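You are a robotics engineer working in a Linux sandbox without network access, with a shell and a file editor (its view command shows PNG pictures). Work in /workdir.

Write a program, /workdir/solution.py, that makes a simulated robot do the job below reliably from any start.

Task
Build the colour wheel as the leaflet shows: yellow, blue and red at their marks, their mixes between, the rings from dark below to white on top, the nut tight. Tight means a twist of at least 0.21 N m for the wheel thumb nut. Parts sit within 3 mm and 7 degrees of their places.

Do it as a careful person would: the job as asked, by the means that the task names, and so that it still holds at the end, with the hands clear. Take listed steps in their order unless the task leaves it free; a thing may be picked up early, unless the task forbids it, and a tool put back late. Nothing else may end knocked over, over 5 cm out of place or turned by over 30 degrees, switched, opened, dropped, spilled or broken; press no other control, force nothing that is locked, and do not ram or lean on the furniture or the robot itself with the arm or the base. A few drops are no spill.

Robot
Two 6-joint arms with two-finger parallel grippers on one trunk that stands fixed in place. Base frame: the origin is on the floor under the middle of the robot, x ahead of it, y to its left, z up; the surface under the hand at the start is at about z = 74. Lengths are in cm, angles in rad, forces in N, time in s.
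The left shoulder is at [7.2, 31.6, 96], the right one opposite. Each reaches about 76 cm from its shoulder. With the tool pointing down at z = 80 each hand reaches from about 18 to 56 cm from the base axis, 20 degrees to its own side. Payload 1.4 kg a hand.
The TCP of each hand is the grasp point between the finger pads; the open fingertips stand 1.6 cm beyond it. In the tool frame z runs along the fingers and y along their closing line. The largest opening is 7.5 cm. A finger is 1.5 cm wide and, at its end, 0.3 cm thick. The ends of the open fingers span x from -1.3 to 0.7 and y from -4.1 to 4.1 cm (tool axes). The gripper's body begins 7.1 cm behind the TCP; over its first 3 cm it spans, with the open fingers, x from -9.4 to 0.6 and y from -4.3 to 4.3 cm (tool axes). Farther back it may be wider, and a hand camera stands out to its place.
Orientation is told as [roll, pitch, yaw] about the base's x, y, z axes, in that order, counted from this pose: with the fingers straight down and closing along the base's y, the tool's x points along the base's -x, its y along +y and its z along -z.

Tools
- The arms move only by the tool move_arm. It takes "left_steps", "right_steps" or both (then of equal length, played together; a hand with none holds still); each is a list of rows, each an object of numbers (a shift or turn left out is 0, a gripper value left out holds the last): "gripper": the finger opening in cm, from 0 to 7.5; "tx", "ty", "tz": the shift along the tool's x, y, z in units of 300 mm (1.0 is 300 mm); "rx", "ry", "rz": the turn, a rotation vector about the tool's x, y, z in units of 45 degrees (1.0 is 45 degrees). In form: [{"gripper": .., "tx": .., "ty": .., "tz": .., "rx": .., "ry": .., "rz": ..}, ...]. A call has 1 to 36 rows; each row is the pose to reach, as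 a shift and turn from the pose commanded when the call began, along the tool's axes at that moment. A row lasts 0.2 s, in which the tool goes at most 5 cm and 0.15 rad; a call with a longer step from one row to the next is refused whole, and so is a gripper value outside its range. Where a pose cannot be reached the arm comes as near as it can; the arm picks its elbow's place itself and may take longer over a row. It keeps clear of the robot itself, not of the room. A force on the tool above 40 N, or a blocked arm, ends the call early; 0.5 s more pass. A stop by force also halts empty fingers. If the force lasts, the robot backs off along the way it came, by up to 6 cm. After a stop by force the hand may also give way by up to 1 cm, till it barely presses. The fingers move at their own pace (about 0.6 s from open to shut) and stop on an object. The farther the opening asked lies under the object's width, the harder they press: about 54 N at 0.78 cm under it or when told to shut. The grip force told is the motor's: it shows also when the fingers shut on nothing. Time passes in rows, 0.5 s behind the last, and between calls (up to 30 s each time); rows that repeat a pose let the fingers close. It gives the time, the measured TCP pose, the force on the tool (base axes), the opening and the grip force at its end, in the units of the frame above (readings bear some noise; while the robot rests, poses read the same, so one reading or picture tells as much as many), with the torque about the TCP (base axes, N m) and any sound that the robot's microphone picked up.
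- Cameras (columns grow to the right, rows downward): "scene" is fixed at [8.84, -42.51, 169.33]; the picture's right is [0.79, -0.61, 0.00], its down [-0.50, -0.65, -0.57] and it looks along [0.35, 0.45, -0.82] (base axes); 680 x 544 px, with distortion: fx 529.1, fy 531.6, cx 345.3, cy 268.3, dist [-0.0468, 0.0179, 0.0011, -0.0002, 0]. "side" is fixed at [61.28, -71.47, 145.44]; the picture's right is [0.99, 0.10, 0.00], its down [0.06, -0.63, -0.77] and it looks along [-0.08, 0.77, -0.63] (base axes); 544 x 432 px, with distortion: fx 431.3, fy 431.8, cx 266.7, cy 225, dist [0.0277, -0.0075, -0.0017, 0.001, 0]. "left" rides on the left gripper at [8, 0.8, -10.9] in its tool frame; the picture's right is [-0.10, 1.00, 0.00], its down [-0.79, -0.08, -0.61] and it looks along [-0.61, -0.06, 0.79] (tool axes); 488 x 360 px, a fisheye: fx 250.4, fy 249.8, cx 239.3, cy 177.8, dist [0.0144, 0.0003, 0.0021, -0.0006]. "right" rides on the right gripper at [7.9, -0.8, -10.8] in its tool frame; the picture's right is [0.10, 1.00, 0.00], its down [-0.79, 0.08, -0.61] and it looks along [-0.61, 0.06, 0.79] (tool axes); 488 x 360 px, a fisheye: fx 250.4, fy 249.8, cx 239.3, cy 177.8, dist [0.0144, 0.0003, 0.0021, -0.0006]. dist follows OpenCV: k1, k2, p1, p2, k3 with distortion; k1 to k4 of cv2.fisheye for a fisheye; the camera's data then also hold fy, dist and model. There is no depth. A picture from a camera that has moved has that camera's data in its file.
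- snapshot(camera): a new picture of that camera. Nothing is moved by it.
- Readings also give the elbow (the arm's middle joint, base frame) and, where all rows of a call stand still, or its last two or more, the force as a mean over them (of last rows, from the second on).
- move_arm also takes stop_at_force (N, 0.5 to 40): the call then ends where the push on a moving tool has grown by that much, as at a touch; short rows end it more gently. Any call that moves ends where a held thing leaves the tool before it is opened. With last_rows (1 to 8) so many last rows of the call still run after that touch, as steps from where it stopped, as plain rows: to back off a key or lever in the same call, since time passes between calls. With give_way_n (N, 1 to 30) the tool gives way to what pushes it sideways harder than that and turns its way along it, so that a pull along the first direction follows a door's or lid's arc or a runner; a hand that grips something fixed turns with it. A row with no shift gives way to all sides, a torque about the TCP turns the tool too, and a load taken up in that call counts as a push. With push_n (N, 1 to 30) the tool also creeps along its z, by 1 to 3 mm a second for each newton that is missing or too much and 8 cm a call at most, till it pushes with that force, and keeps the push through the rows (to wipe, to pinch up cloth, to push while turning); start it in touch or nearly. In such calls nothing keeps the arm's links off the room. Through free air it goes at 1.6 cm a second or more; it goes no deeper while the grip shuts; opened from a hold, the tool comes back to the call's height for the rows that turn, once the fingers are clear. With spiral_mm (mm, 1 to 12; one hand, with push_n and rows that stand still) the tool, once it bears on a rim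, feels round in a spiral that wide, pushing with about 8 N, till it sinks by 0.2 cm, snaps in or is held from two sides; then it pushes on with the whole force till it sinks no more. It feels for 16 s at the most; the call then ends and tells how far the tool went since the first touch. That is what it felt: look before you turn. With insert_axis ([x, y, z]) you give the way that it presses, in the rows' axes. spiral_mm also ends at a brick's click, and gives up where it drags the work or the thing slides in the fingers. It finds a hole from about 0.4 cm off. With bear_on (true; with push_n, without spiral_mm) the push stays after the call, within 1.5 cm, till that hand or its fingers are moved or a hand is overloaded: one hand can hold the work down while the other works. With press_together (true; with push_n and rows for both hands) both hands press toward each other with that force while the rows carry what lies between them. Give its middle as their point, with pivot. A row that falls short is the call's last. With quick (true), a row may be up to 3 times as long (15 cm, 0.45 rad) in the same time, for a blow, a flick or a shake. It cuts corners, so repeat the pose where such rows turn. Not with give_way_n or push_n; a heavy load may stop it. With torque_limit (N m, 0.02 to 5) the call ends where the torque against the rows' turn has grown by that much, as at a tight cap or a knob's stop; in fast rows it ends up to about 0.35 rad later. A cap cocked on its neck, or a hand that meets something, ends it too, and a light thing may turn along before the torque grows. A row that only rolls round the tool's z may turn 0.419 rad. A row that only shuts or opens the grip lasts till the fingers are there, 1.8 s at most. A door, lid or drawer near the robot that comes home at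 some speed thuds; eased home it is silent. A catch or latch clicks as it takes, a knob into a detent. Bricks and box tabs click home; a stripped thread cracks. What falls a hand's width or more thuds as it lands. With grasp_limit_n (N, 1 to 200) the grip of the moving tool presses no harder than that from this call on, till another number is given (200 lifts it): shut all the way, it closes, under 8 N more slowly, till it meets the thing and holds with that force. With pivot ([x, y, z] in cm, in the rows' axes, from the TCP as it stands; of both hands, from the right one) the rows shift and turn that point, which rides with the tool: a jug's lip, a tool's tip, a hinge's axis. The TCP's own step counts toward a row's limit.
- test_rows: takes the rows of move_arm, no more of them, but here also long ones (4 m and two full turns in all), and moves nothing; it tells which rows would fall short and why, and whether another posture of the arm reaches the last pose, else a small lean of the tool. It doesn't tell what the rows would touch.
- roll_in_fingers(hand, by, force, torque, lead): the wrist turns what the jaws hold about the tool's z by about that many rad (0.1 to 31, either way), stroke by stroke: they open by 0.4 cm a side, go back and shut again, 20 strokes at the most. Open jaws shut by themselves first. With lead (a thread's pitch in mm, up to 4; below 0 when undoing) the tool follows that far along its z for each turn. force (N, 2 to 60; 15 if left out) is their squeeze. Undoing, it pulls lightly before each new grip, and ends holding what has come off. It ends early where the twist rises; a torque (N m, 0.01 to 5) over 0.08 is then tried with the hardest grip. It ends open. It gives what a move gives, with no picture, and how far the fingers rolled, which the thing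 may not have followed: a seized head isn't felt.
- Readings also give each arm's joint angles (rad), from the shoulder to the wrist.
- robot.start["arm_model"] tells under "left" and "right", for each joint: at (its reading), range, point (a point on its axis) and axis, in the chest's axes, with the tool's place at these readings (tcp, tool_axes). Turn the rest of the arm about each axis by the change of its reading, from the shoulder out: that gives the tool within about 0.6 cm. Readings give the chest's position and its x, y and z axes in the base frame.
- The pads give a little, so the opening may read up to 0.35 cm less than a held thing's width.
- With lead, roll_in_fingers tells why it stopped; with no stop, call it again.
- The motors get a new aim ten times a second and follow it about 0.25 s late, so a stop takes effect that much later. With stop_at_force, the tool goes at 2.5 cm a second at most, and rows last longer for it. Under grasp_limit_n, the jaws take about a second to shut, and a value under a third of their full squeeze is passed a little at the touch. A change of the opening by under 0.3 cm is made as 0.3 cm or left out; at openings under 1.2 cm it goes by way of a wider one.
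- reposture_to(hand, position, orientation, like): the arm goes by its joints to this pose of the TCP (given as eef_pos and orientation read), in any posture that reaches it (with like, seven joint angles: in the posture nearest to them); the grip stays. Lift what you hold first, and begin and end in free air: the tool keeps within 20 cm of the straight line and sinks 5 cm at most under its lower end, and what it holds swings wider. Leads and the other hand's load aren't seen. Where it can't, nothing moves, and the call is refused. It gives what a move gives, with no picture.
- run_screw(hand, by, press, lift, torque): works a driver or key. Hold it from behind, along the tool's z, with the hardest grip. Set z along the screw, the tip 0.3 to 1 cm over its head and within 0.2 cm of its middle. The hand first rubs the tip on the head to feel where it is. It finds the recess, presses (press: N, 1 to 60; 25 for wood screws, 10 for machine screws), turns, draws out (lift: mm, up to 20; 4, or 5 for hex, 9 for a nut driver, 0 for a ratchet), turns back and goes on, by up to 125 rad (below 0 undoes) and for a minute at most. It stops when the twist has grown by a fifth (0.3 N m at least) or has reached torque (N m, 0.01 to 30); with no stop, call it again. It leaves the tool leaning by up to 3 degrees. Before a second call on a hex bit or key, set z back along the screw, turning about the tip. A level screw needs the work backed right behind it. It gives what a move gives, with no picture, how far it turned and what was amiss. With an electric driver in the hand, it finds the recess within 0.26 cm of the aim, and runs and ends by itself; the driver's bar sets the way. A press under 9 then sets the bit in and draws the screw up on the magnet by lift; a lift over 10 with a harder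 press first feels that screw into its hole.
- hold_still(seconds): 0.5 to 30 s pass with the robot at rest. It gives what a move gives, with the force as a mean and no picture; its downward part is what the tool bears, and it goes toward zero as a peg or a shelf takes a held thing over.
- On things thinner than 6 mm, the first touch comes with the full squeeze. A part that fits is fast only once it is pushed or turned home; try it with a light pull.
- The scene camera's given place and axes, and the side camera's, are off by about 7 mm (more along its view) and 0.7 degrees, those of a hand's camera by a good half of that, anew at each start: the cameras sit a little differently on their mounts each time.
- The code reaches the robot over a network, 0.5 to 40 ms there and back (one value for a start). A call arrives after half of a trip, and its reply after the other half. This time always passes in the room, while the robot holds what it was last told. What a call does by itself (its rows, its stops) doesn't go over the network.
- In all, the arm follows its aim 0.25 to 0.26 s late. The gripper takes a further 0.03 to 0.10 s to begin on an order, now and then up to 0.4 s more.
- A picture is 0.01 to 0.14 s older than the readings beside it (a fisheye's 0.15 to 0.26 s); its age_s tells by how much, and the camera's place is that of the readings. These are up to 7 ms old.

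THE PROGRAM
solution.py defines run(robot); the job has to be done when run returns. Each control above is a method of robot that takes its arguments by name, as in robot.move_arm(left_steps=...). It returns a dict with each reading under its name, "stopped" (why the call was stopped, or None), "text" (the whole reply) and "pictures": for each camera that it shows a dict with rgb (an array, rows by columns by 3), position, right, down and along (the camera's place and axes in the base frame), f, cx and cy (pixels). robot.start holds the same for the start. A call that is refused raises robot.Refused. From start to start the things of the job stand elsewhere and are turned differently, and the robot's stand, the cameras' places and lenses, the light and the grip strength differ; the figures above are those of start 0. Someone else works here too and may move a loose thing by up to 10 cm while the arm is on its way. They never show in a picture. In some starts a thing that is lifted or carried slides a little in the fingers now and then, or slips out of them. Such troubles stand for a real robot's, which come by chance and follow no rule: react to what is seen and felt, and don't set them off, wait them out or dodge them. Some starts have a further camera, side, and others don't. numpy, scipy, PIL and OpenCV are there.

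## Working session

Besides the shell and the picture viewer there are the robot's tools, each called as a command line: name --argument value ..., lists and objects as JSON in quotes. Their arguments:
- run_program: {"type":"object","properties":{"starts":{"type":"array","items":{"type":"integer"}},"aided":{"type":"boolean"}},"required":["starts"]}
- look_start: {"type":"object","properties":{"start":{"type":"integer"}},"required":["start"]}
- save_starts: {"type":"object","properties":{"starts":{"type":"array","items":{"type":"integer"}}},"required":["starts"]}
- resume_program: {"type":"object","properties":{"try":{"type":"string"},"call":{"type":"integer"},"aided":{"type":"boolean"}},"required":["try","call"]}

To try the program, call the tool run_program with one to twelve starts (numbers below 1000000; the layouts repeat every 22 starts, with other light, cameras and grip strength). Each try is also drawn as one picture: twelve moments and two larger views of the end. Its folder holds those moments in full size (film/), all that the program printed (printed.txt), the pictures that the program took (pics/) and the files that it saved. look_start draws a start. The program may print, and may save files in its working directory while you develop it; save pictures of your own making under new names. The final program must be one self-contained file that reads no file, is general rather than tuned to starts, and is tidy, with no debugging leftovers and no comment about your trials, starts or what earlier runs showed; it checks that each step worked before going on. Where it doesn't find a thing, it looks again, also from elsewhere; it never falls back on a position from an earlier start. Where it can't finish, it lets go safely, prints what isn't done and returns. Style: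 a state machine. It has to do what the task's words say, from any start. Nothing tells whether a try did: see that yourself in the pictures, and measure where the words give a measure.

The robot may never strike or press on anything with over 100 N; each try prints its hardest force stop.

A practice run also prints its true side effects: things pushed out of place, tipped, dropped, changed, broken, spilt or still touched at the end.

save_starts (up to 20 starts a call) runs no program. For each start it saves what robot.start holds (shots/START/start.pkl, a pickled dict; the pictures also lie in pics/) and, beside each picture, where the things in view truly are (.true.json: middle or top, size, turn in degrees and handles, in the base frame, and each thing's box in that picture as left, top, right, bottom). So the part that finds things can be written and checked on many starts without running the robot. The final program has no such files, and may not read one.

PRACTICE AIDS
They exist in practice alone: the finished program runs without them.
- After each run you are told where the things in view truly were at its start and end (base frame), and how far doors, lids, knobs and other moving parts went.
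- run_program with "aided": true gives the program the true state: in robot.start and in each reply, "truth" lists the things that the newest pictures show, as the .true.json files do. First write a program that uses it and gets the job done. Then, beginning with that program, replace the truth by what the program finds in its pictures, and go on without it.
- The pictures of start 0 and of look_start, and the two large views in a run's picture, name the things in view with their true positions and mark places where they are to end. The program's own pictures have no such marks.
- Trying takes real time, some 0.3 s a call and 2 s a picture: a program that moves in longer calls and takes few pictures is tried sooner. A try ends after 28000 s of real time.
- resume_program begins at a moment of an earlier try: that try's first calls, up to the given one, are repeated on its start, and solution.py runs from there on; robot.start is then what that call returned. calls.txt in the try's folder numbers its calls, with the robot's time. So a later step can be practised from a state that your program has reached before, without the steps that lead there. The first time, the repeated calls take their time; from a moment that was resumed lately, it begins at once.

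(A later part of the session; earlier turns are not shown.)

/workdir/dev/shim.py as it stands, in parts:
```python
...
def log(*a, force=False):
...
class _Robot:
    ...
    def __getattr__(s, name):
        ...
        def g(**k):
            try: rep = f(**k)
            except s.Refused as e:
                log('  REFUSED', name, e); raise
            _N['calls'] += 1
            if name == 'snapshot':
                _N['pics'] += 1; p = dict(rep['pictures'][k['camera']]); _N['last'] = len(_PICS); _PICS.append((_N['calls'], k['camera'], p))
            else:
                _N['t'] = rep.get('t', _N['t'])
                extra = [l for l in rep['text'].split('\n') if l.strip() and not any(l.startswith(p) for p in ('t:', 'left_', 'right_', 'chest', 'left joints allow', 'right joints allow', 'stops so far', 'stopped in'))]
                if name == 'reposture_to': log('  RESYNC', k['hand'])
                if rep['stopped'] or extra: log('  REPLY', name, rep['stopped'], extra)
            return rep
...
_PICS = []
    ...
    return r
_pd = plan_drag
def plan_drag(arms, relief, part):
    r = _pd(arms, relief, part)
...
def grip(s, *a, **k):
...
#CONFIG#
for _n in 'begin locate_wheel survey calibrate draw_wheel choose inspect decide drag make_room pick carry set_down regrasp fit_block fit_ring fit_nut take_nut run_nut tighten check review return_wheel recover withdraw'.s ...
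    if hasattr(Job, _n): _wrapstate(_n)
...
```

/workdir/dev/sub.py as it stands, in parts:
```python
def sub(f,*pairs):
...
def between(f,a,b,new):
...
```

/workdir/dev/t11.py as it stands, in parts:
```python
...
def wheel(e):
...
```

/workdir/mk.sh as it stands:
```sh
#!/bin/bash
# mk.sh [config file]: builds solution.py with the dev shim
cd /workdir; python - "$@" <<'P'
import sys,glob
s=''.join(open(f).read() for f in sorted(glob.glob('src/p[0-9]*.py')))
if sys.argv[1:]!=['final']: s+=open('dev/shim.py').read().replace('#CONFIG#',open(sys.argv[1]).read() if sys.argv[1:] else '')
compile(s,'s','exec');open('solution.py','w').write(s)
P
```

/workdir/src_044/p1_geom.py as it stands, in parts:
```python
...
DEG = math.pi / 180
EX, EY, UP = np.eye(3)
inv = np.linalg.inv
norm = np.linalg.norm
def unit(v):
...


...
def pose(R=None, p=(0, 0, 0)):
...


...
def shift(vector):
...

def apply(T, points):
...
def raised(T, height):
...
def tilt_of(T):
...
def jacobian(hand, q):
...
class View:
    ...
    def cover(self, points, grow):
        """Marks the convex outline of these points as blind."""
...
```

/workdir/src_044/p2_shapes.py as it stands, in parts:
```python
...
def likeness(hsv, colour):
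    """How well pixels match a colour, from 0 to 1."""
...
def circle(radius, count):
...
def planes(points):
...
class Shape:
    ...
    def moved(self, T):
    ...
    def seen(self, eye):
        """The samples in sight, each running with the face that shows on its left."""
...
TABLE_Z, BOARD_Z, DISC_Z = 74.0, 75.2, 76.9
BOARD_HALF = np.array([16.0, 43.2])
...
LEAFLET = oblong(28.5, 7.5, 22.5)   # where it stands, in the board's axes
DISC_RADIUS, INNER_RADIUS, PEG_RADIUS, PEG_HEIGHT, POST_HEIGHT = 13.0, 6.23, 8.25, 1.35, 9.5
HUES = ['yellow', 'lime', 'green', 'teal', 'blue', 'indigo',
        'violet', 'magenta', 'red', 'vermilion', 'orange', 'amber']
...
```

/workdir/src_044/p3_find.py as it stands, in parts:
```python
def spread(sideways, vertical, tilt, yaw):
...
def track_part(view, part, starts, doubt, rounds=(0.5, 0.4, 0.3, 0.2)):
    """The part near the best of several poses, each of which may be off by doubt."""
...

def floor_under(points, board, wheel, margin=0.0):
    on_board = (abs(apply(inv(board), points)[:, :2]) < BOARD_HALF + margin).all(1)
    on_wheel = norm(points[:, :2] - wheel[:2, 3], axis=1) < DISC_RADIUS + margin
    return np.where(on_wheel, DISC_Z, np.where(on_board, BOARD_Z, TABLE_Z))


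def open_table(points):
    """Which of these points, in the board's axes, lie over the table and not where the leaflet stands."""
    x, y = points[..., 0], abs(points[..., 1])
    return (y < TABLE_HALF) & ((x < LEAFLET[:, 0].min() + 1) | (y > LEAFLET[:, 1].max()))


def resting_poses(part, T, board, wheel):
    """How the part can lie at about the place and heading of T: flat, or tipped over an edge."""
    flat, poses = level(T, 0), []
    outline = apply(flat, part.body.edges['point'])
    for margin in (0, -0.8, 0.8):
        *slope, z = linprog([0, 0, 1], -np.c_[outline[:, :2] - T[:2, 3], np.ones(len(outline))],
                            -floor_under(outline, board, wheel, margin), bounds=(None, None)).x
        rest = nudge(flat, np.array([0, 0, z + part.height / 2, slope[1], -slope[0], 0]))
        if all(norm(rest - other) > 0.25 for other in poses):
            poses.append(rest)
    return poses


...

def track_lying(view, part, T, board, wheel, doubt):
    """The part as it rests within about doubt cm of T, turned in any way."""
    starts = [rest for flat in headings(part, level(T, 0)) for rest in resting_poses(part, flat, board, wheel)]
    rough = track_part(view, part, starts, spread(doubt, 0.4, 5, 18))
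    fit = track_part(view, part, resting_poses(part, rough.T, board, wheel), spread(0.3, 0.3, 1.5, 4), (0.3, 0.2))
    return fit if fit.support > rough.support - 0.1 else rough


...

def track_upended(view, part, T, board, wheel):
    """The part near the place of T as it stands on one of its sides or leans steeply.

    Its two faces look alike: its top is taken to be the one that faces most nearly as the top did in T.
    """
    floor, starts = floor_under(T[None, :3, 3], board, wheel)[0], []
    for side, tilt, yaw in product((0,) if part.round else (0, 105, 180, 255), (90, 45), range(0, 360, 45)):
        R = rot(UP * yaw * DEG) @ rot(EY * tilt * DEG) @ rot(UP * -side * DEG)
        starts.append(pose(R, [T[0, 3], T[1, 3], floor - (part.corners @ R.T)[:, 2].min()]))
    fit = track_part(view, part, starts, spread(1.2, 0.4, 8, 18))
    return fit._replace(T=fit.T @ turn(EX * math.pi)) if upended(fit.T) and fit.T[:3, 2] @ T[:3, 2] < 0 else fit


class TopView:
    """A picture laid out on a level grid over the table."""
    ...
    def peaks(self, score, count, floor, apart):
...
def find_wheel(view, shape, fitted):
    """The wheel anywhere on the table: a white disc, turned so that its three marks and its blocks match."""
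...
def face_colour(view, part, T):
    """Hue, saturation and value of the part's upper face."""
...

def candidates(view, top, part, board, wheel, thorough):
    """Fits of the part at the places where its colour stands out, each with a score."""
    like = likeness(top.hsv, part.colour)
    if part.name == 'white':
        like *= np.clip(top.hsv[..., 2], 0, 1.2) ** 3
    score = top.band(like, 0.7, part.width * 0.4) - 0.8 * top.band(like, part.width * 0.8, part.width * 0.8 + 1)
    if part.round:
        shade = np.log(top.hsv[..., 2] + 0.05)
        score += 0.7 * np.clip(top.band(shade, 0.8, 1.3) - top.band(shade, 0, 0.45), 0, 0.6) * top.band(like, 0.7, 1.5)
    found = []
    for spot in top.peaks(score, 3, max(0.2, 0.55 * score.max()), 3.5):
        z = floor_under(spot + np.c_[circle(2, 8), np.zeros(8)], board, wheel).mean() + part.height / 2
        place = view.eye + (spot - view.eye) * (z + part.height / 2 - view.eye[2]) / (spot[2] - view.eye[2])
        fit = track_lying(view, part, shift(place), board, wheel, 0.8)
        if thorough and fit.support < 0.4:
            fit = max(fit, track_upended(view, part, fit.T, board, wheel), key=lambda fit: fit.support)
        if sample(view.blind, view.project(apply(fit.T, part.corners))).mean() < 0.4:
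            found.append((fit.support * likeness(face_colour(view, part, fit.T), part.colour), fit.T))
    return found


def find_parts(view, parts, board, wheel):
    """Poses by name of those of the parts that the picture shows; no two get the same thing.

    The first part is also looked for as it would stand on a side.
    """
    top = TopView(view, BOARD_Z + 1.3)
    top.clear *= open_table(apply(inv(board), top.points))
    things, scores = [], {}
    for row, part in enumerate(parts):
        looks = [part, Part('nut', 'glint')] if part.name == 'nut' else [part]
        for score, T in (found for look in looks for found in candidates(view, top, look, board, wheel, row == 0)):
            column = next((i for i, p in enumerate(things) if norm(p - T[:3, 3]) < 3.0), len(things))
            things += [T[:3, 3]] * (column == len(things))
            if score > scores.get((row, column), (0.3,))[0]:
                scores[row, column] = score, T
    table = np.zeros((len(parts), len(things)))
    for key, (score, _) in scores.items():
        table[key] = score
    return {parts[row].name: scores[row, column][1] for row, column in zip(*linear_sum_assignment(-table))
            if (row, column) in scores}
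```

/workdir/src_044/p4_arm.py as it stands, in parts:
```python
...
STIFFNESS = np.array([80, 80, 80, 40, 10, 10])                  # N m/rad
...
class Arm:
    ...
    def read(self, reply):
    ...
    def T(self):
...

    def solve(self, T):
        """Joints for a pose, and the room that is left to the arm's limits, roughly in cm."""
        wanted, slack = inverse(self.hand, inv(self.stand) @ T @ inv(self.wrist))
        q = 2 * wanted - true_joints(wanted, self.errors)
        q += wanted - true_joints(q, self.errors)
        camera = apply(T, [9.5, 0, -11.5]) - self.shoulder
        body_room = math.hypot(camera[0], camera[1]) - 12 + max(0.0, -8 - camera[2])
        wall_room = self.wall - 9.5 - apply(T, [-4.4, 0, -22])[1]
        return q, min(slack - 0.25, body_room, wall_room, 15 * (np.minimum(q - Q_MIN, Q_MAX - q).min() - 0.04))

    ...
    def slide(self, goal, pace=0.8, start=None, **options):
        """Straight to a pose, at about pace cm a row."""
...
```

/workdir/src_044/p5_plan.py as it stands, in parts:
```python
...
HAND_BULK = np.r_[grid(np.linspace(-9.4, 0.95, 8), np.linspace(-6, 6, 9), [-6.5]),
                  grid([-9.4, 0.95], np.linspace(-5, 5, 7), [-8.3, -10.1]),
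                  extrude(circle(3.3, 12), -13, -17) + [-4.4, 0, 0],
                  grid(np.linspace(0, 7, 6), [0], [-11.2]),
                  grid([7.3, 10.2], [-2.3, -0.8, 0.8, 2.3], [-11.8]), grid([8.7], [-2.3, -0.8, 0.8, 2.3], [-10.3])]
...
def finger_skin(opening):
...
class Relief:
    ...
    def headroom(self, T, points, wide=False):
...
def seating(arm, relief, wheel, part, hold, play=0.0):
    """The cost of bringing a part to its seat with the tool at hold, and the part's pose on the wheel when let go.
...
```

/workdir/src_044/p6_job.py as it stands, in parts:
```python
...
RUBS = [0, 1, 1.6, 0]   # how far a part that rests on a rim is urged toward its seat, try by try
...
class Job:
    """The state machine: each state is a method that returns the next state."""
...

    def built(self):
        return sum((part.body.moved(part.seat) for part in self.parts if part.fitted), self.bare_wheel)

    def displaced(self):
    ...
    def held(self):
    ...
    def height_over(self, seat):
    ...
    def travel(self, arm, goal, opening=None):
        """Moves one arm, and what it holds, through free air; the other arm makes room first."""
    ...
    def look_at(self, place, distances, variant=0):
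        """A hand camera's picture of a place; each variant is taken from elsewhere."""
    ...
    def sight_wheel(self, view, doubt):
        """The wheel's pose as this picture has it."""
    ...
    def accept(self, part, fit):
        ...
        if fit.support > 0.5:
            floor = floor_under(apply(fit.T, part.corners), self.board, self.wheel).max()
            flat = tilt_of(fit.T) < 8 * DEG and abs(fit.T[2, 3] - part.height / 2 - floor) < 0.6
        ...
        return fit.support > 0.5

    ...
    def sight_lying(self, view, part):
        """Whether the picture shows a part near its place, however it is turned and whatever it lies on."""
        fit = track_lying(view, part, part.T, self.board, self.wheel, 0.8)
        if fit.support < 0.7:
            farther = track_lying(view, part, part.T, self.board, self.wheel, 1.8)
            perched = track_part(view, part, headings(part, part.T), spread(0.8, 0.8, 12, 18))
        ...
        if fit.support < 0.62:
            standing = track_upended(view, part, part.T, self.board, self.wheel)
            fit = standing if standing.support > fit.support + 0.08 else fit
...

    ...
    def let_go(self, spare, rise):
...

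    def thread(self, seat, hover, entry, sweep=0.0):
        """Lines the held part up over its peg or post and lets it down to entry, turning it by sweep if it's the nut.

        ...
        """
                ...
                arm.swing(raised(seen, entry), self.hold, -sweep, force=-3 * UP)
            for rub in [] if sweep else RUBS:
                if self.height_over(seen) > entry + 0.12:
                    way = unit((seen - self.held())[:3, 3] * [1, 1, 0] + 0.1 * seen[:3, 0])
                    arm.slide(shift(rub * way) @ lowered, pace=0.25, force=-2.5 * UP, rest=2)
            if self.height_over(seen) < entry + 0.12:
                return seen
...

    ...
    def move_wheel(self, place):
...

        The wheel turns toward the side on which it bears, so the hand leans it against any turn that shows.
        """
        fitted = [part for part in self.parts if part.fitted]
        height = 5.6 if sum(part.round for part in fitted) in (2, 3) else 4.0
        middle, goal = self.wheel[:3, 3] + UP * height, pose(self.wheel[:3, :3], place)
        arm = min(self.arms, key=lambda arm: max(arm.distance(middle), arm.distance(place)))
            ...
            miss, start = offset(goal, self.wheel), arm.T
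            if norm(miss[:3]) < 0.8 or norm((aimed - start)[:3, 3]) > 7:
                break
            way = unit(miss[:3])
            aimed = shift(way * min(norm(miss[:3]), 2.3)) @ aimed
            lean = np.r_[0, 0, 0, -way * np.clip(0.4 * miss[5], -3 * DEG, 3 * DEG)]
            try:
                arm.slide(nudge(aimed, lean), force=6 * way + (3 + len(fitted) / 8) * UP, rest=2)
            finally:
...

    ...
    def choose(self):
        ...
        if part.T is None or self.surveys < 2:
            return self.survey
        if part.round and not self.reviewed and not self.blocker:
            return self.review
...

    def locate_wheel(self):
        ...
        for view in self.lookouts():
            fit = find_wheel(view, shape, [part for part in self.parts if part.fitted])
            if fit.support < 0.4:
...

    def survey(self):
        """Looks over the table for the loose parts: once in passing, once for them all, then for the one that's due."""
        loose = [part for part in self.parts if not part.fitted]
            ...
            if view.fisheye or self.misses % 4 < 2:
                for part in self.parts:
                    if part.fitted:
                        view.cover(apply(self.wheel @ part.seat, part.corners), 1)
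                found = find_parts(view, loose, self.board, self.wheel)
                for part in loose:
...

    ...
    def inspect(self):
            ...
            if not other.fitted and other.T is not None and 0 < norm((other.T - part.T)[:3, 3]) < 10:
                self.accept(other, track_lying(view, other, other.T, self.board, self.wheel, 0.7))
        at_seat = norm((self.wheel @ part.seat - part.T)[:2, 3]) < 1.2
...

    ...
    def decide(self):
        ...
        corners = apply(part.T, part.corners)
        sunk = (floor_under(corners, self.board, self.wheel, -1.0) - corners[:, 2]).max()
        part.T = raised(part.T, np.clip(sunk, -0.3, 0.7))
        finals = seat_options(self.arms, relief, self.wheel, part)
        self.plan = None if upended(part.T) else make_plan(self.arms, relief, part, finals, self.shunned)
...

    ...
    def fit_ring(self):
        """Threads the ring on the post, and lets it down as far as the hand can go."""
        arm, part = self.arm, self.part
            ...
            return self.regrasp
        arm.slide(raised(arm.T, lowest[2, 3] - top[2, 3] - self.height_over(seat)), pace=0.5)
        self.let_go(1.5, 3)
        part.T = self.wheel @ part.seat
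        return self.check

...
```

```bash
cd /workdir; grep -n "floor_under\|track_lying\|track_upended\|resting_poses\|find_parts\|candidates(" src/*.py | cut -c1-150; python - <<'P'
exec(open('/workdir/dev/sub.py').read())
sub('src/p2_shapes.py',
("DISC_RADIUS, INNER_RADIUS, PEG_RADIUS, PEG_HEIGHT, POST_HEIGHT = 13.0, 6.23, 8.25, 1.35, 9.5\n",
 "DISC_RADIUS, INNER_RADIUS, PEG_RADIUS, PEG_HEIGHT, POST_HEIGHT = 13.0, 6.23, 8.25, 1.35, 9.5\n"
 "STUD_LENGTH = 1.6       # the threaded end of the post, which is thinner than the rest\n"))
between('src/p3_find.py','def floor_under(','def open_table(','''class Ground:
    """What a loose part can rest on: the table, the board, the wheel's face and the blocks that are fitted."""

    def __init__(self, board, wheel, fitted):
        self.board, self.wheel = board, wheel
        self.seats = [apply(wheel, part.seat[:3, 3]) for part in fitted]
        self.blocks = [(planes(apply(wheel @ part.seat, part.corners)[:, :2]), DISC_Z + part.height)
                       for part in fitted if not part.round]

    def height(self, points, margin=0.0):
        on_board = (abs(apply(inv(self.board), points)[:, :2]) < BOARD_HALF + margin).all(1)
        on_wheel = norm(points[:, :2] - self.wheel[:2, 3], axis=1) < DISC_RADIUS + margin
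        heights = np.where(on_wheel, DISC_Z, np.where(on_board, BOARD_Z, TABLE_Z))
        for sides, top in self.blocks:
            heights[(points[:, :2] @ sides[:, :2].T + sides[:, 2] < margin).all(1)] = top
        return heights


''')
sub('src/p3_find.py',
("def resting_poses(part, T, board, wheel):","def resting_poses(part, T, ground):"),
("-floor_under(outline, board, wheel, margin)","-ground.height(outline, margin)"),
("def track_lying(view, part, T, board, wheel, doubt):","def track_lying(view, part, T, ground, doubt):"),
("resting_poses(part, flat, board, wheel)","resting_poses(part, flat, ground)"),
("resting_poses(part, rough.T, board, wheel)","resting_poses(part, rough.T, ground)"),
("def track_upended(view, part, T, board, wheel):","def track_upended(view, part, T, ground):"),
("floor_under(T[None, :3, 3], board, wheel)[0]","ground.height(T[None, :3, 3])[0]"),
("def candidates(view, top, part, board, wheel, thorough):","def candidates(view, top, part, ground, thorough, count=3):"),
("top.peaks(score, 3, max(0.2, 0.55 * score.max()), 3.5)","top.peaks(score, count, max(0.2, 1.65 / count * score.max()), 3.5)"),
("floor_under(spot + np.c_[circle(2, 8), np.zeros(8)], board, wheel)","ground.height(spot + np.c_[circle(2, 8), np.zeros(8)])"),
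("shift(place), board, wheel, 0.8)","shift(place), ground, 0.8)"),
("track_upended(view, part, fit.T, board, wheel)","track_upended(view, part, fit.T, ground)"),
("def find_parts(view, parts, board, wheel):","def find_parts(view, parts, ground):"),
("open_table(apply(inv(board), top.points))","open_table(apply(inv(ground.board), top.points))"),
("candidates(view, top, look, board, wheel, row == 0)","candidates(view, top, look, ground, row == 0)"),
)
open('src/p3_find.py','a').write('''

def find_on_wheel(view, part, ground):
    """The pose of a part that has come to rest on the wheel's face, on its blocks or on its post; else None."""
    top = TopView(view, DISC_Z + 1 + part.height)
    top.clear *= norm((top.points - ground.wheel[:3, 3])[..., :2], axis=2) < DISC_RADIUS + 4
    found = candidates(view, top, part, ground, True, 7)
    heights = [part.seat[2, 3] - part.height / 2, POST_HEIGHT - STUD_LENGTH, POST_HEIGHT]
    for height in heights if part.round else []:
        fit = track_part(view, part, [raised(ground.wheel, height + part.height / 2)], spread(0.3, 0.4, 6, 1))
        found.append((fit.support * likeness(face_colour(view, part, fit.T), part.colour), fit.T))
    found = [(score, T) for score, T in found if all(norm(T[:3, 3] - seat) > 1.0 for seat in ground.seats)]
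    return max([(0.45, None)] + found, key=lambda entry: entry[0])[1]
''')
sub('src/p4_arm.py',
('''    def solve(self, T):
''','''    def spring(self, T):
        """The force (N) with which the tool pushes where it stands, if it is aimed at a pose."""
        return 100 * np.linalg.solve(jacobian(self.hand, self.q).T, STIFFNESS * (self.solve(T)[0] - self.q))[:3]

    def solve(self, T):
'''))
sub('src/p6_job.py',
('''    def built(self):
        return sum((part.body.moved(part.seat) for part in self.parts if part.fitted), self.bare_wheel)
''','''    def fitted(self):
        return [part for part in self.parts if part.fitted]

    def ground(self):
        return Ground(self.board, self.wheel, self.fitted())

    def built(self):
        return sum((part.body.moved(part.seat) for part in self.fitted()), self.bare_wheel)
'''),
("floor = floor_under(apply(fit.T, part.corners), self.board, self.wheel).max()","floor = self.ground().height(apply(fit.T, part.corners), -0.4).max()"),
('''        fit = track_lying(view, part, part.T, self.board, self.wheel, 0.8)
''','''        ground = self.ground()
        fit = track_lying(view, part, part.T, ground, 0.8)
'''),
("track_lying(view, part, part.T, self.board, self.wheel, 1.8)","track_lying(view, part, part.T, ground, 1.8)"),
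("track_upended(view, part, part.T, self.board, self.wheel)","track_upended(view, part, part.T, ground)"),
("track_lying(view, other, other.T, self.board, self.wheel, 0.7)","track_lying(view, other, other.T, self.ground(), 0.7)"),
("find_parts(view, loose, self.board, self.wheel)","find_parts(view, loose, self.ground())"),
("find_wheel(view, shape, [part for part in self.parts if part.fitted])","find_wheel(view, shape, self.fitted())"),
('''                for part in self.parts:
                    if part.fitted:
                        view.cover(apply(self.wheel @ part.seat, part.corners), 1)
''','''                for part in self.fitted():
                    view.cover(apply(self.wheel @ part.seat, part.corners), 1)
'''),
('''        sunk = (floor_under(corners, self.board, self.wheel, -1.0) - corners[:, 2]).max()
        part.T = raised(part.T, np.clip(sunk, -0.3, 0.7))
''','''        sunk = (self.ground().height(corners, -1.0) - corners[:, 2]).max()
        if abs(sunk) < 1.0:     # else it lies on something that the ground doesn't include
            part.T = raised(part.T, np.clip(sunk, -0.3, 0.7))
'''),
('''            return self.survey
        if part.round and''','''            return self.search_wheel if self.fitted() else self.survey
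        if part.round and'''),
('''    def survey(self):
''','''    def search_wheel(self):
        """Looks for the missing part on the wheel, where the fitted parts would mask it in a survey."""
        for variant in (2 * self.misses, 2 * self.misses + 1):
            view = self.look_at(self.wheel[:3, 3] + 2 * UP, (19, 24), variant)
            self.sight_wheel(view, 0.5)
            self.part.T = find_on_wheel(view, self.part, self.ground())
            if self.part.T is not None:
                return self.choose
        return self.survey

    def survey(self):
'''),
('''    def thread(self, seat, hover''','''    def urge(self, seat, aimed, height):
        """Rubs a part that rests on a rim toward the middle of its seat; True once it is down at that height."""
        for rub in RUBS:
            if self.height_over(seat) > height + 0.12:
                way = unit((seat - self.held())[:3, 3] * [1, 1, 0] + 0.1 * seat[:3, 0])
                self.arm.slide(shift(rub * way) @ aimed, pace=0.25, force=-2.5 * UP, rest=2)
        return self.height_over(seat) < height + 0.12

    def thread(self, seat, hover'''),
('''            for rub in [] if sweep else RUBS:
                if self.height_over(seen) > entry + 0.12:
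                    way = unit((seen - self.held())[:3, 3] * [1, 1, 0] + 0.1 * seen[:3, 0])
                    arm.slide(shift(rub * way) @ lowered, pace=0.25, force=-2.5 * UP, rest=2)
''','''            else:
                self.urge(seen, lowered, entry)
'''),
('''        return self.height_over(seat) < height + 0.12

''','''
'''),
('''"""Rubs a part that rests on a rim toward the middle of its seat; True once it is down at that height."""''',
 '''"""While the held part rests on a rim above that height, rubs it toward the middle of its seat."""'''),
('''        arm.slide(raised(arm.T, lowest[2, 3] - top[2, 3] - self.height_over(seat)), pace=0.5)
        self.let_go(1.5, 3)
        part.T = self.wheel @ part.seat
''','''        lowered = raised(arm.T, -STUD_LENGTH - 1.2 - self.height_over(seat))
        arm.slide(lowered, pace=0.5)
        self.urge(seat, lowered, -STUD_LENGTH - 0.6)
        if self.height_over(seat) < -STUD_LENGTH - 0.4:
            arm.slide(raised(arm.T, lowest[2, 3] - top[2, 3] - self.height_over(seat)), pace=0.5)
        self.let_go(1.5, 3)
        part.T = self.wheel @ part.seat
'''),
('''"""Threads the ring on the post, and lets it down as far as the hand can go."""''','''"""Threads the ring on the stud, works it past the post's shoulder and lets it down as far as the hand goes."""'''),
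('''        The wheel turns toward the side on which it bears, so the hand leans it against any turn that shows.
        """
        fitted = [part for part in self.parts if part.fitted]
''','''        The wheel turns toward the side on which it bears, so the hand leans it against any turn that shows.
        An arm that lags behind its aim presses down, so it lifts the more for that.
        """
        fitted, ahead = self.fitted(), unit(place - self.wheel[:3, 3])
'''),
('''            if norm(miss[:3]) < 0.8 or norm((aimed - start)[:3, 3]) > 7:
                break
            way = unit(miss[:3])
''','''            if miss[:3] @ ahead < 0.8 or norm((aimed - start)[:3, 3]) > 7:
                break
            way, lift = unit(miss[:3]), 3 + len(fitted) / 8 + np.clip(-0.8 * arm.spring(aimed)[2], 0, 9)
'''),
("force=6 * way + (3 + len(fitted) / 8) * UP, rest=2)","force=(6 + len(fitted) / 3) * way + lift * UP, rest=2)"),
)
P
sed -n '/    def choose/,/    def locate_wheel/p' src/p6_job.py; sed -n '/    def begin/,/    def choose/p' src/p6_job.py
```

```text
src/p3_find.py:37:def floor_under(points, board, wheel, margin=0.0):
src/p3_find.py:49:def resting_poses(part, T, board, wheel):
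src/p3_find.py:55:                            -floor_under(outline, board, wheel, margin), bounds=(None, None)).x
src/p3_find.py:66:def track_lying(view, part, T, board, wheel, doubt):
src/p3_find.py:68:    starts = [rest for flat in headings(part, level(T, 0)) for rest in resting_poses(part, flat, board, wheel)]
src/p3_find.py:70:    fit = track_part(view, part, resting_poses(part, rough.T, board, wheel), spread(0.3, 0.3, 1.5, 4), (0.3, 0.2))
src/p3_find.py:78:def track_upended(view, part, T, board, wheel):
src/p3_find.py:83:    floor, starts = floor_under(T[None, :3, 3], board, wheel)[0], []
src/p3_find.py:181:def candidates(view, top, part, board, wheel, thorough):
src/p3_find.py:192:        z = floor_under(spot + np.c_[circle(2, 8), np.zeros(8)], board, wheel).mean() + part.height / 2
src/p3_find.py:194:        fit = track_lying(view, part, shift(place), board, wheel, 0.8)
src/p3_find.py:196:            fit = max(fit, track_upended(view, part, fit.T, board, wheel), key=lambda fit: fit.support)
src/p3_find.py:202:def find_parts(view, parts, board, wheel):
src/p3_find.py:212:        for score, T in (found for look in looks for found in candidates(view, top, look, board, wheel, row == 0)):
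src/p6_job.py:136:            floor = floor_under(apply(fit.T, part.corners), self.board, self.wheel).max()
src/p6_job.py:147:        fit = track_lying(view, part, part.T, self.board, self.wheel, 0.8)
src/p6_job.py:149:            farther = track_lying(view, part, part.T, self.board, self.wheel, 1.8)
src/p6_job.py:154:            standing = track_upended(view, part, part.T, self.board, self.wheel)
src/p6_job.py:357:                found = find_parts(view, loose, self.board, self.wheel)
src/p6_job.py:399:                self.accept(other, track_lying(view, other, other.T, self.board, self.wheel, 0.7))
src/p6_job.py:421:        sunk = (floor_under(corners, self.board, self.wheel, -1.0) - corners[:, 2]).max()
    def choose(self):
        """Takes up what is due next; every step comes back here, whether it has worked or not."""
        if self.attempts > 4 and self.part is self.blocker and self.hold is None:
            self.blocker = None
        part = self.blocker or next((part for part in self.parts if not part.fitted), None)
        if part is not self.part:
            self.part, self.shunned = part, []
            self.attempts = self.misses = self.drags = 0
        self.attempts += 1
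        if self.attempts > PATIENCE:
            return self.withdraw if self.hold is None else self.set_down
        if self.lost:
            return self.locate_wheel
        if self.hold is not None:
            return self.carry
        if part is None:
            return self.return_wheel if self.displaced() > (2 if self.attempts < 5 else 4) else self.withdraw
        if self.surveys and not all(arm.calibrated for arm in self.arms):
            return self.calibrate
        if part.T is None or self.surveys < 2:
            return self.search_wheel if self.fitted() else self.survey
        if part.round and not self.reviewed and not self.blocker:
            return self.review
        if norm(self.wheel[:3, 3] - self.work_place()) > (6 if part.round else 1.8) and self.attempts < 8:
            return self.draw_wheel
        return self.inspect

    def locate_wheel(self):
    def begin(self):
        """Takes both arms out of the fixed camera's way."""
        for arm in self.arms:
            arm.travel(arm.leg(arm.q, arm.solve(arm.rest)[0]), 7.5)
        return self.choose

    def choose(self):
```

```bash
cd /workdir; python - <<'P'
exec(open('/workdir/dev/sub.py').read())
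sub('src/p6_job.py',
("for variant in (2 * self.misses, 2 * self.misses + 1):","for variant in (self.misses, self.attempts + 1):"),
("if abs(sunk) < 1.0:     # else","if sunk > -1.0:     # else"))
sub('dev/shim.py',
("p = dict(rep['pictures'][k['camera']]);","p = dict(rep['pictures'][k['camera']]); p['truth'] = rep.get('truth');"),
("'begin locate_wheel survey","'begin locate_wheel search_wheel survey"),
("_pd = plan_drag\n","""_fw = find_on_wheel
def find_on_wheel(view, part, ground):
    _N['inner'] = 1; t0 = time.process_time()
    try: r = _fw(view, part, ground)
    finally: _N['inner'] = 0
    _REC.append(dict(i=len(_REC), pic=_N['last'], cam=view.T.copy(), name=part.name, prior=ground.wheel, T=ground.wheel if r is None else r, sup=-1 if r is None else 1, blind=np.packbits(view.blind > 0),
                     fitted=[p.name for p in _JOB.parts if p.fitted], args=('onwheel',), kw={}, white=getattr(_JOB.arm, 'white', None), board=ground.board))
    tr = [t for t in (_PICS[_N['last']][2].get('truth') or []) if part.name in t['name'].split()]
    log(f'   #{len(_REC)-1} ONWHEEL', part.name, None if r is None else (r[:3, 3], f'tilt{tilt_of(r)/DEG:.0f}'), f'{time.process_time()-t0:.0f}s', [{k: v for k, v in t.items() if k != 'box'} for t in tr])
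    return r
_pd = plan_drag
"""))
P
cat > dev/c44.py <<'P'
_dropped = {}; _R = np.random.default_rng(int(time.time()))
_carry = Job.carry
def carry(s):
    nxt = _carry(s); part, arm = s.part, s.arm
    if nxt.__name__.startswith('fit_') and _dropped.get(part.name, 0) < 1 and (part.round or len(s.fitted()) >= 5):
        relief = s.relief(part); seat = s.wheel @ seating(arm, relief, s.wheel, part, s.hold, 0.5)[1]
        pts = np.r_[finger_skin(7.5), HAND_BULK, apply(inv(s.hold), part.corners)]
        for _ in range(200):
            r, a = _R.uniform(1, 9 if part.round else 12), _R.uniform(0, 6.28)
            T = seat.copy(); T[:3, 3] = s.wheel[:3, 3] + [r * math.cos(a), r * math.sin(a), _R.uniform(9, 13) if part.round else _R.uniform(4, 8)]
            if arm.solve(T @ s.hold)[1] > 1 and relief.headroom(T @ s.hold, pts, wide=True) > 1:
                _dropped[part.name] = _dropped.get(part.name, 0) + 1
                s.travel(arm, T @ s.hold); log('DROP', part.name, (T - s.wheel)[:3, 3]); arm.grip(7.5); s.hold = part.T = None
                arm.slide(raised(arm.T, 4)); return s.choose
    return nxt
Job.carry = carry
P
./mk.sh dev/c44.py; awk 'length>120' src/*.py
```

```text
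(no output)
```

run_program --starts '[5,14,26,31]' --aided true

```text
start 5: the program ran to its end; ended at 206 s after 82 calls; force stops 0; side effects: none; picture: runs/045_start5/film.png
truly, at the start (base frame, cm): wheel base middle [54.0, 6.0, 80.8], turned -90.0 degrees; yellow colour block middle [53.5, 34.6, 76.1], turned -130.0 degrees; lime colour block middle [43.5, -38.0, 75.8], turned -127.0 degrees; green colour block middle [39.6, 27.5, 76.1], turned -105.0 degrees; teal colour block middle [47.9, -12.1, 76.1], turned 71.0 degrees; blue colour block middle [52.6, 45.4, 76.1], turned -5.0 degrees; indigo colour block middle [35.2, -30.8, 74.9], turned -139.0 degrees; violet colour block middle [72.2, 40.7, 75.9], turned -155.0 degrees; magenta colour block middle [69.4, -18.4, 76.1], turned 74.0 degrees; red colour block middle [34.3, -19.9, 74.9], turned -114.0 degrees; vermilion colour block middle [70.8, 23.2, 76.1], turned 101.0 degrees; orange colour block middle [68.1, -28.2, 76.1], turned -152.0 degrees; amber colour block middle [43.1, 50.0, 75.7], turned -100.0 degrees; black tone ring middle [62.0, -14.0, 76.0], turned -90.0 degrees; umber tone ring middle [53.0, 26.0, 76.0], turned -90.0 degrees; ochre tone ring middle [52.3, -34.4, 76.0], turned 171.0 degrees
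truly, at the end (base frame, cm): wheel base middle [44.7, 5.9, 80.8], turned -88.0 degrees; yellow colour block middle [53.2, 34.6, 76.1], turned -130.0 degrees; lime colour block middle [43.4, -38.1, 75.8], turned -126.0 degrees; green colour block middle [39.3, 27.5, 76.1], turned -105.0 degrees; teal colour block middle [47.7, -12.1, 76.1], turned 71.0 degrees; blue colour block middle [52.3, 45.4, 76.1], turned -5.0 degrees; indigo colour block middle [35.2, -30.8, 74.9], turned -139.0 degrees; violet colour block middle [72.0, 40.7, 75.9], turned -155.0 degrees; magenta colour block middle [69.2, -18.4, 76.1], turned 74.0 degrees; red colour block middle [34.3, -19.9, 74.9], turned -114.0 degrees; vermilion colour block middle [70.5, 23.2, 76.1], turned 101.0 degrees; orange colour block middle [67.9, -28.2, 76.1], turned -152.0 degrees; amber colour block middle [43.0, 50.1, 75.7], turned -103.0 degrees; black tone ring middle [61.7, -14.0, 76.0], turned -90.0 degrees; umber tone ring middle [52.7, 26.0, 76.0], turned -90.0 degrees; ochre tone ring middle [52.0, -34.4, 76.0], turned 171.0 degrees
()
  File "solution.py", line 2129, in g
    return f(s)
  File "solution.py", line 1780, in inspect
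    if not (at_seat and self.sight_part(view, part, spread(0.4, 0.7, 5, 5)) or self.sight_lying(view, part)):
                                                                               ~~~~~~~~~~~~~~~~^^^^^^^^^^^^
  File "solution.py", line 1511, in sight_lying
    fit = track_lying(view, part, part.T, ground, 0.8)
  File "solution.py", line 2047, in g
    if name == 'track_lying': a = (('lying', a[2]),)
                                             ~^^^
IndexError: tuple index out of range

start 14: the program ran to its end; ended at 214 s after 82 calls; force stops 0; side effects: none; picture: runs/045_start14/film.png
truly, at the start (base frame, cm): wheel base middle [54.0, -4.0, 80.8], turned -90.0 degrees; yellow colour block middle [53.5, 24.6, 76.1], turned -130.0 degrees; lime colour block middle [35.3, -32.6, 74.9], turned 93.0 degrees; green colour block middle [38.7, 37.0, 75.9], turned 6.0 degrees; teal colour block middle [43.8, -22.3, 76.1], turned -63.0 degrees; blue colour block middle [34.6, 28.5, 74.9], turned 128.0 degrees; indigo colour block middle [45.6, -36.1, 76.1], turned -100.0 degrees; violet colour block middle [71.1, 27.1, 76.1], turned 101.0 degrees; magenta colour block middle [59.6, -46.0, 76.1], turned -172.0 degrees; red colour block middle [35.4, -21.1, 74.9], turned -96.0 degrees; vermilion colour block middle [64.8, 13.9, 76.1], turned 25.0 degrees; orange colour block middle [69.9, -22.8, 76.1], turned -99.0 degrees; amber colour block middle [35.4, 18.9, 74.9], turned -139.0 degrees; black tone ring middle [62.0, -22.1, 76.0], turned -120.0 degrees; umber tone ring middle [53.0, 16.0, 76.0], turned -90.0 degrees; ochre tone ring middle [53.0, -42.0, 76.0], turned -90.0 degrees
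truly, at the end (base frame, cm): wheel base middle [44.6, -4.2, 80.8], turned -94.0 degrees; yellow colour block middle [53.2, 24.6, 76.1], turned -130.0 degrees; lime colour block middle [35.3, -32.6, 74.9], turned 93.0 degrees; green colour block middle [38.4, 37.0, 75.9], turned 6.0 degrees; teal colour block middle [43.5, -22.3, 76.1], turned -63.0 degrees; blue colour block middle [34.6, 28.5, 74.9], turned 128.0 degrees; indigo colour block middle [45.3, -36.1, 76.1], turned -100.0 degrees; violet colour block middle [70.8, 27.1, 76.1], turned 101.0 degrees; magenta colour block middle [59.2, -46.0, 76.1], turned -172.0 degrees; red colour block middle [35.4, -21.1, 74.9], turned -96.0 degrees; vermilion colour block middle [64.5, 13.9, 76.1], turned 25.0 degrees; orange colour block middle [69.6, -22.8, 76.1], turned -99.0 degrees; amber colour block middle [35.4, 18.9, 74.9], turned -139.0 degrees; black tone ring middle [61.7, -22.1, 76.0], turned -120.0 degrees; umber tone ring middle [52.7, 16.0, 76.0], turned -90.0 degrees; ochre tone ring middle [52.6, -42.0, 76.0], turned -90.0 degrees
eback (most recent call last):
  File "solution.py", line 2167, in run
    job.run(state)
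    ~~~~~~~^^^^^^^
  File "solution.py", line 1394, in run
    state = state()
  File "solution.py", line 2129, in g
    return f(s)
  File "solution.py", line 1778, in inspect
    self.accept(other, track_lying(view, other, other.T, self.ground(), 0.7))
                       ~~~~~~~~~~~^^^^^^^^^^^^^^^^^^^^^^^^^^^^^^^^^^^^^^^^^^
  File "solution.py", line 2047, in g
    if name == 'track_lying': a = (('lying', a[2]),)
                                             ~^^^
IndexError: tuple index out of range

start 26: the program ran to its end; ended at 201 s after 82 calls; force stops 0; side effects: none; picture: runs/045_start26/film.png
truly, at the start (base frame, cm): wheel base middle [54.4, 5.6, 80.8], turned -90.0 degrees; yellow colour block middle [54.1, 34.2, 76.1], turned -130.0 degrees; lime colour block middle [39.9, -36.4, 76.1], turned 135.0 degrees; green colour block middle [37.5, 28.5, 75.5], turned -118.0 degrees; teal colour block middle [53.3, -14.4, 76.1], turned -99.0 degrees; blue colour block middle [53.2, 47.3, 76.1], turned 24.0 degrees; indigo colour block middle [35.3, -27.4, 74.9], turned 66.0 degrees; violet colour block middle [62.8, 25.6, 76.1], turned -68.0 degrees; magenta colour block middle [69.7, -35.2, 76.1], turned -21.0 degrees; red colour block middle [41.2, -13.9, 76.1], turned -81.0 degrees; vermilion colour block middle [66.6, 36.6, 76.1], turned 77.0 degrees; orange colour block middle [64.5, -26.8, 76.1], turned -136.0 degrees; amber colour block middle [34.6, 42.6, 74.9], turned -109.0 degrees; black tone ring middle [62.1, -13.5, 76.0], turned 23.0 degrees; umber tone ring middle [53.5, 25.6, 76.0], turned -90.0 degrees; ochre tone ring middle [52.5, -36.4, 76.0], turned 42.0 degrees
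truly, at the end (base frame, cm): wheel base middle [44.2, 5.7, 80.8], turned -87.0 degrees; yellow colour block middle [53.7, 34.2, 76.1], turned -130.0 degrees; lime colour block middle [39.6, -36.4, 76.1], turned 135.0 degrees; green colour block middle [37.2, 28.5, 75.5], turned -118.0 degrees; teal colour block middle [53.0, -14.4, 76.1], turned -99.0 degrees; blue colour block middle [52.8, 47.3, 76.1], turned 25.0 degrees; indigo colour block middle [35.3, -27.4, 74.9], turned 66.0 degrees; violet colour block middle [62.5, 25.7, 76.1], turned -68.0 degrees; magenta colour block middle [69.4, -35.2, 76.1], turned -21.0 degrees; red colour block middle [40.9, -13.9, 76.1], turned -81.0 degrees; vermilion colour block middle [66.3, 36.6, 76.1], turned 77.0 degrees; orange colour block middle [64.2, -26.8, 76.1], turned -136.0 degrees; amber colour block middle [34.6, 42.6, 74.9], turned -109.0 degrees; black tone ring middle [61.8, -13.5, 76.0], turned 24.0 degrees; umber tone ring middle [53.2, 25.6, 76.0], turned -90.0 degrees; ochre tone ring middle [52.2, -36.4, 76.0], turned 42.0 degrees
()
  File "solution.py", line 2129, in g
    return f(s)
  File "solution.py", line 1780, in inspect
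    if not (at_seat and self.sight_part(view, part, spread(0.4, 0.7, 5, 5)) or self.sight_lying(view, part)):
                                                                               ~~~~~~~~~~~~~~~~^^^^^^^^^^^^
  File "solution.py", line 1511, in sight_lying
    fit = track_lying(view, part, part.T, ground, 0.8)
  File "solution.py", line 2047, in g
    if name == 'track_lying': a = (('lying', a[2]),)
                                             ~^^^
IndexError: tuple index out of range

start 31: the program ran to its end; ended at 202 s after 81 calls; force stops 0; side effects: none; picture: runs/045_start31/film.png
truly, at the start (base frame, cm): wheel base middle [54.0, 11.0, 80.8], turned -90.0 degrees; yellow colour block middle [35.2, 30.5, 74.9], turned 74.0 degrees; lime colour block middle [44.8, -31.9, 76.1], turned -15.0 degrees; green colour block middle [36.1, 42.1, 74.9], turned 23.0 degrees; teal colour block middle [33.9, -10.0, 74.9], turned -142.0 degrees; blue colour block middle [51.7, 41.4, 76.1], turned -89.0 degrees; indigo colour block middle [35.7, -18.4, 74.9], turned 117.0 degrees; violet colour block middle [61.7, 40.5, 76.1], turned -24.0 degrees; magenta colour block middle [70.6, -20.2, 76.1], turned -84.0 degrees; red colour block middle [43.9, -10.6, 76.1], turned -166.0 degrees; vermilion colour block middle [71.2, 43.5, 76.1], turned -101.0 degrees; orange colour block middle [68.4, -27.5, 76.1], turned 89.0 degrees; amber colour block middle [40.8, 53.3, 76.1], turned -156.0 degrees; black tone ring middle [62.0, -9.0, 76.0], turned -90.0 degrees; umber tone ring middle [53.0, 31.0, 76.0], turned -90.0 degrees; ochre tone ring middle [51.7, -31.8, 76.0], turned 177.0 degrees
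truly, at the end (base frame, cm): wheel base middle [43.7, 11.0, 80.8], turned -90.0 degrees; yellow colour block middle [35.2, 30.5, 74.9], turned 74.0 degrees; lime colour block middle [44.5, -31.9, 76.1], turned -15.0 degrees; green colour block middle [36.1, 42.1, 74.9], turned 23.0 degrees; teal colour block middle [33.9, -10.0, 74.9], turned -142.0 degrees; blue colour block middle [51.4, 41.4, 76.1], turned -89.0 degrees; indigo colour block middle [35.7, -18.4, 74.9], turned 117.0 degrees; violet colour block middle [61.4, 40.5, 76.1], turned -24.0 degrees; magenta colour block middle [70.2, -20.2, 76.1], turned -84.0 degrees; red colour block middle [43.5, -10.6, 76.1], turned -166.0 degrees; vermilion colour block middle [70.8, 43.5, 76.1], turned -101.0 degrees; orange colour block middle [68.1, -27.5, 76.1], turned 89.0 degrees; amber colour block middle [40.4, 53.3, 76.1], turned -156.0 degrees; black tone ring middle [61.7, -9.0, 76.0], turned -90.0 degrees; umber tone ring middle [52.6, 31.0, 76.0], turned -90.0 degrees; ochre tone ring middle [51.4, -31.8, 76.0], turned 178.0 degrees
()
  File "solution.py", line 2129, in g
    return f(s)
  File "solution.py", line 1780, in inspect
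    if not (at_seat and self.sight_part(view, part, spread(0.4, 0.7, 5, 5)) or self.sight_lying(view, part)):
                                                                               ~~~~~~~~~~~~~~~~^^^^^^^^^^^^
  File "solution.py", line 1511, in sight_lying
    fit = track_lying(view, part, part.T, ground, 0.8)
  File "solution.py", line 2047, in g
    if name == 'track_lying': a = (('lying', a[2]),)
                                             ~^^^
IndexError: tuple index out of range
```

```bash
cd /workdir; sed -i "s/(('lying', a\[2\]),)/(('lying', a[1]),)/" dev/shim.py; ./mk.sh dev/c44.py; rm -rf runs/045_*; python -m pyflakes solution.py 2>/dev/null | head
```

```text
(no output)
```

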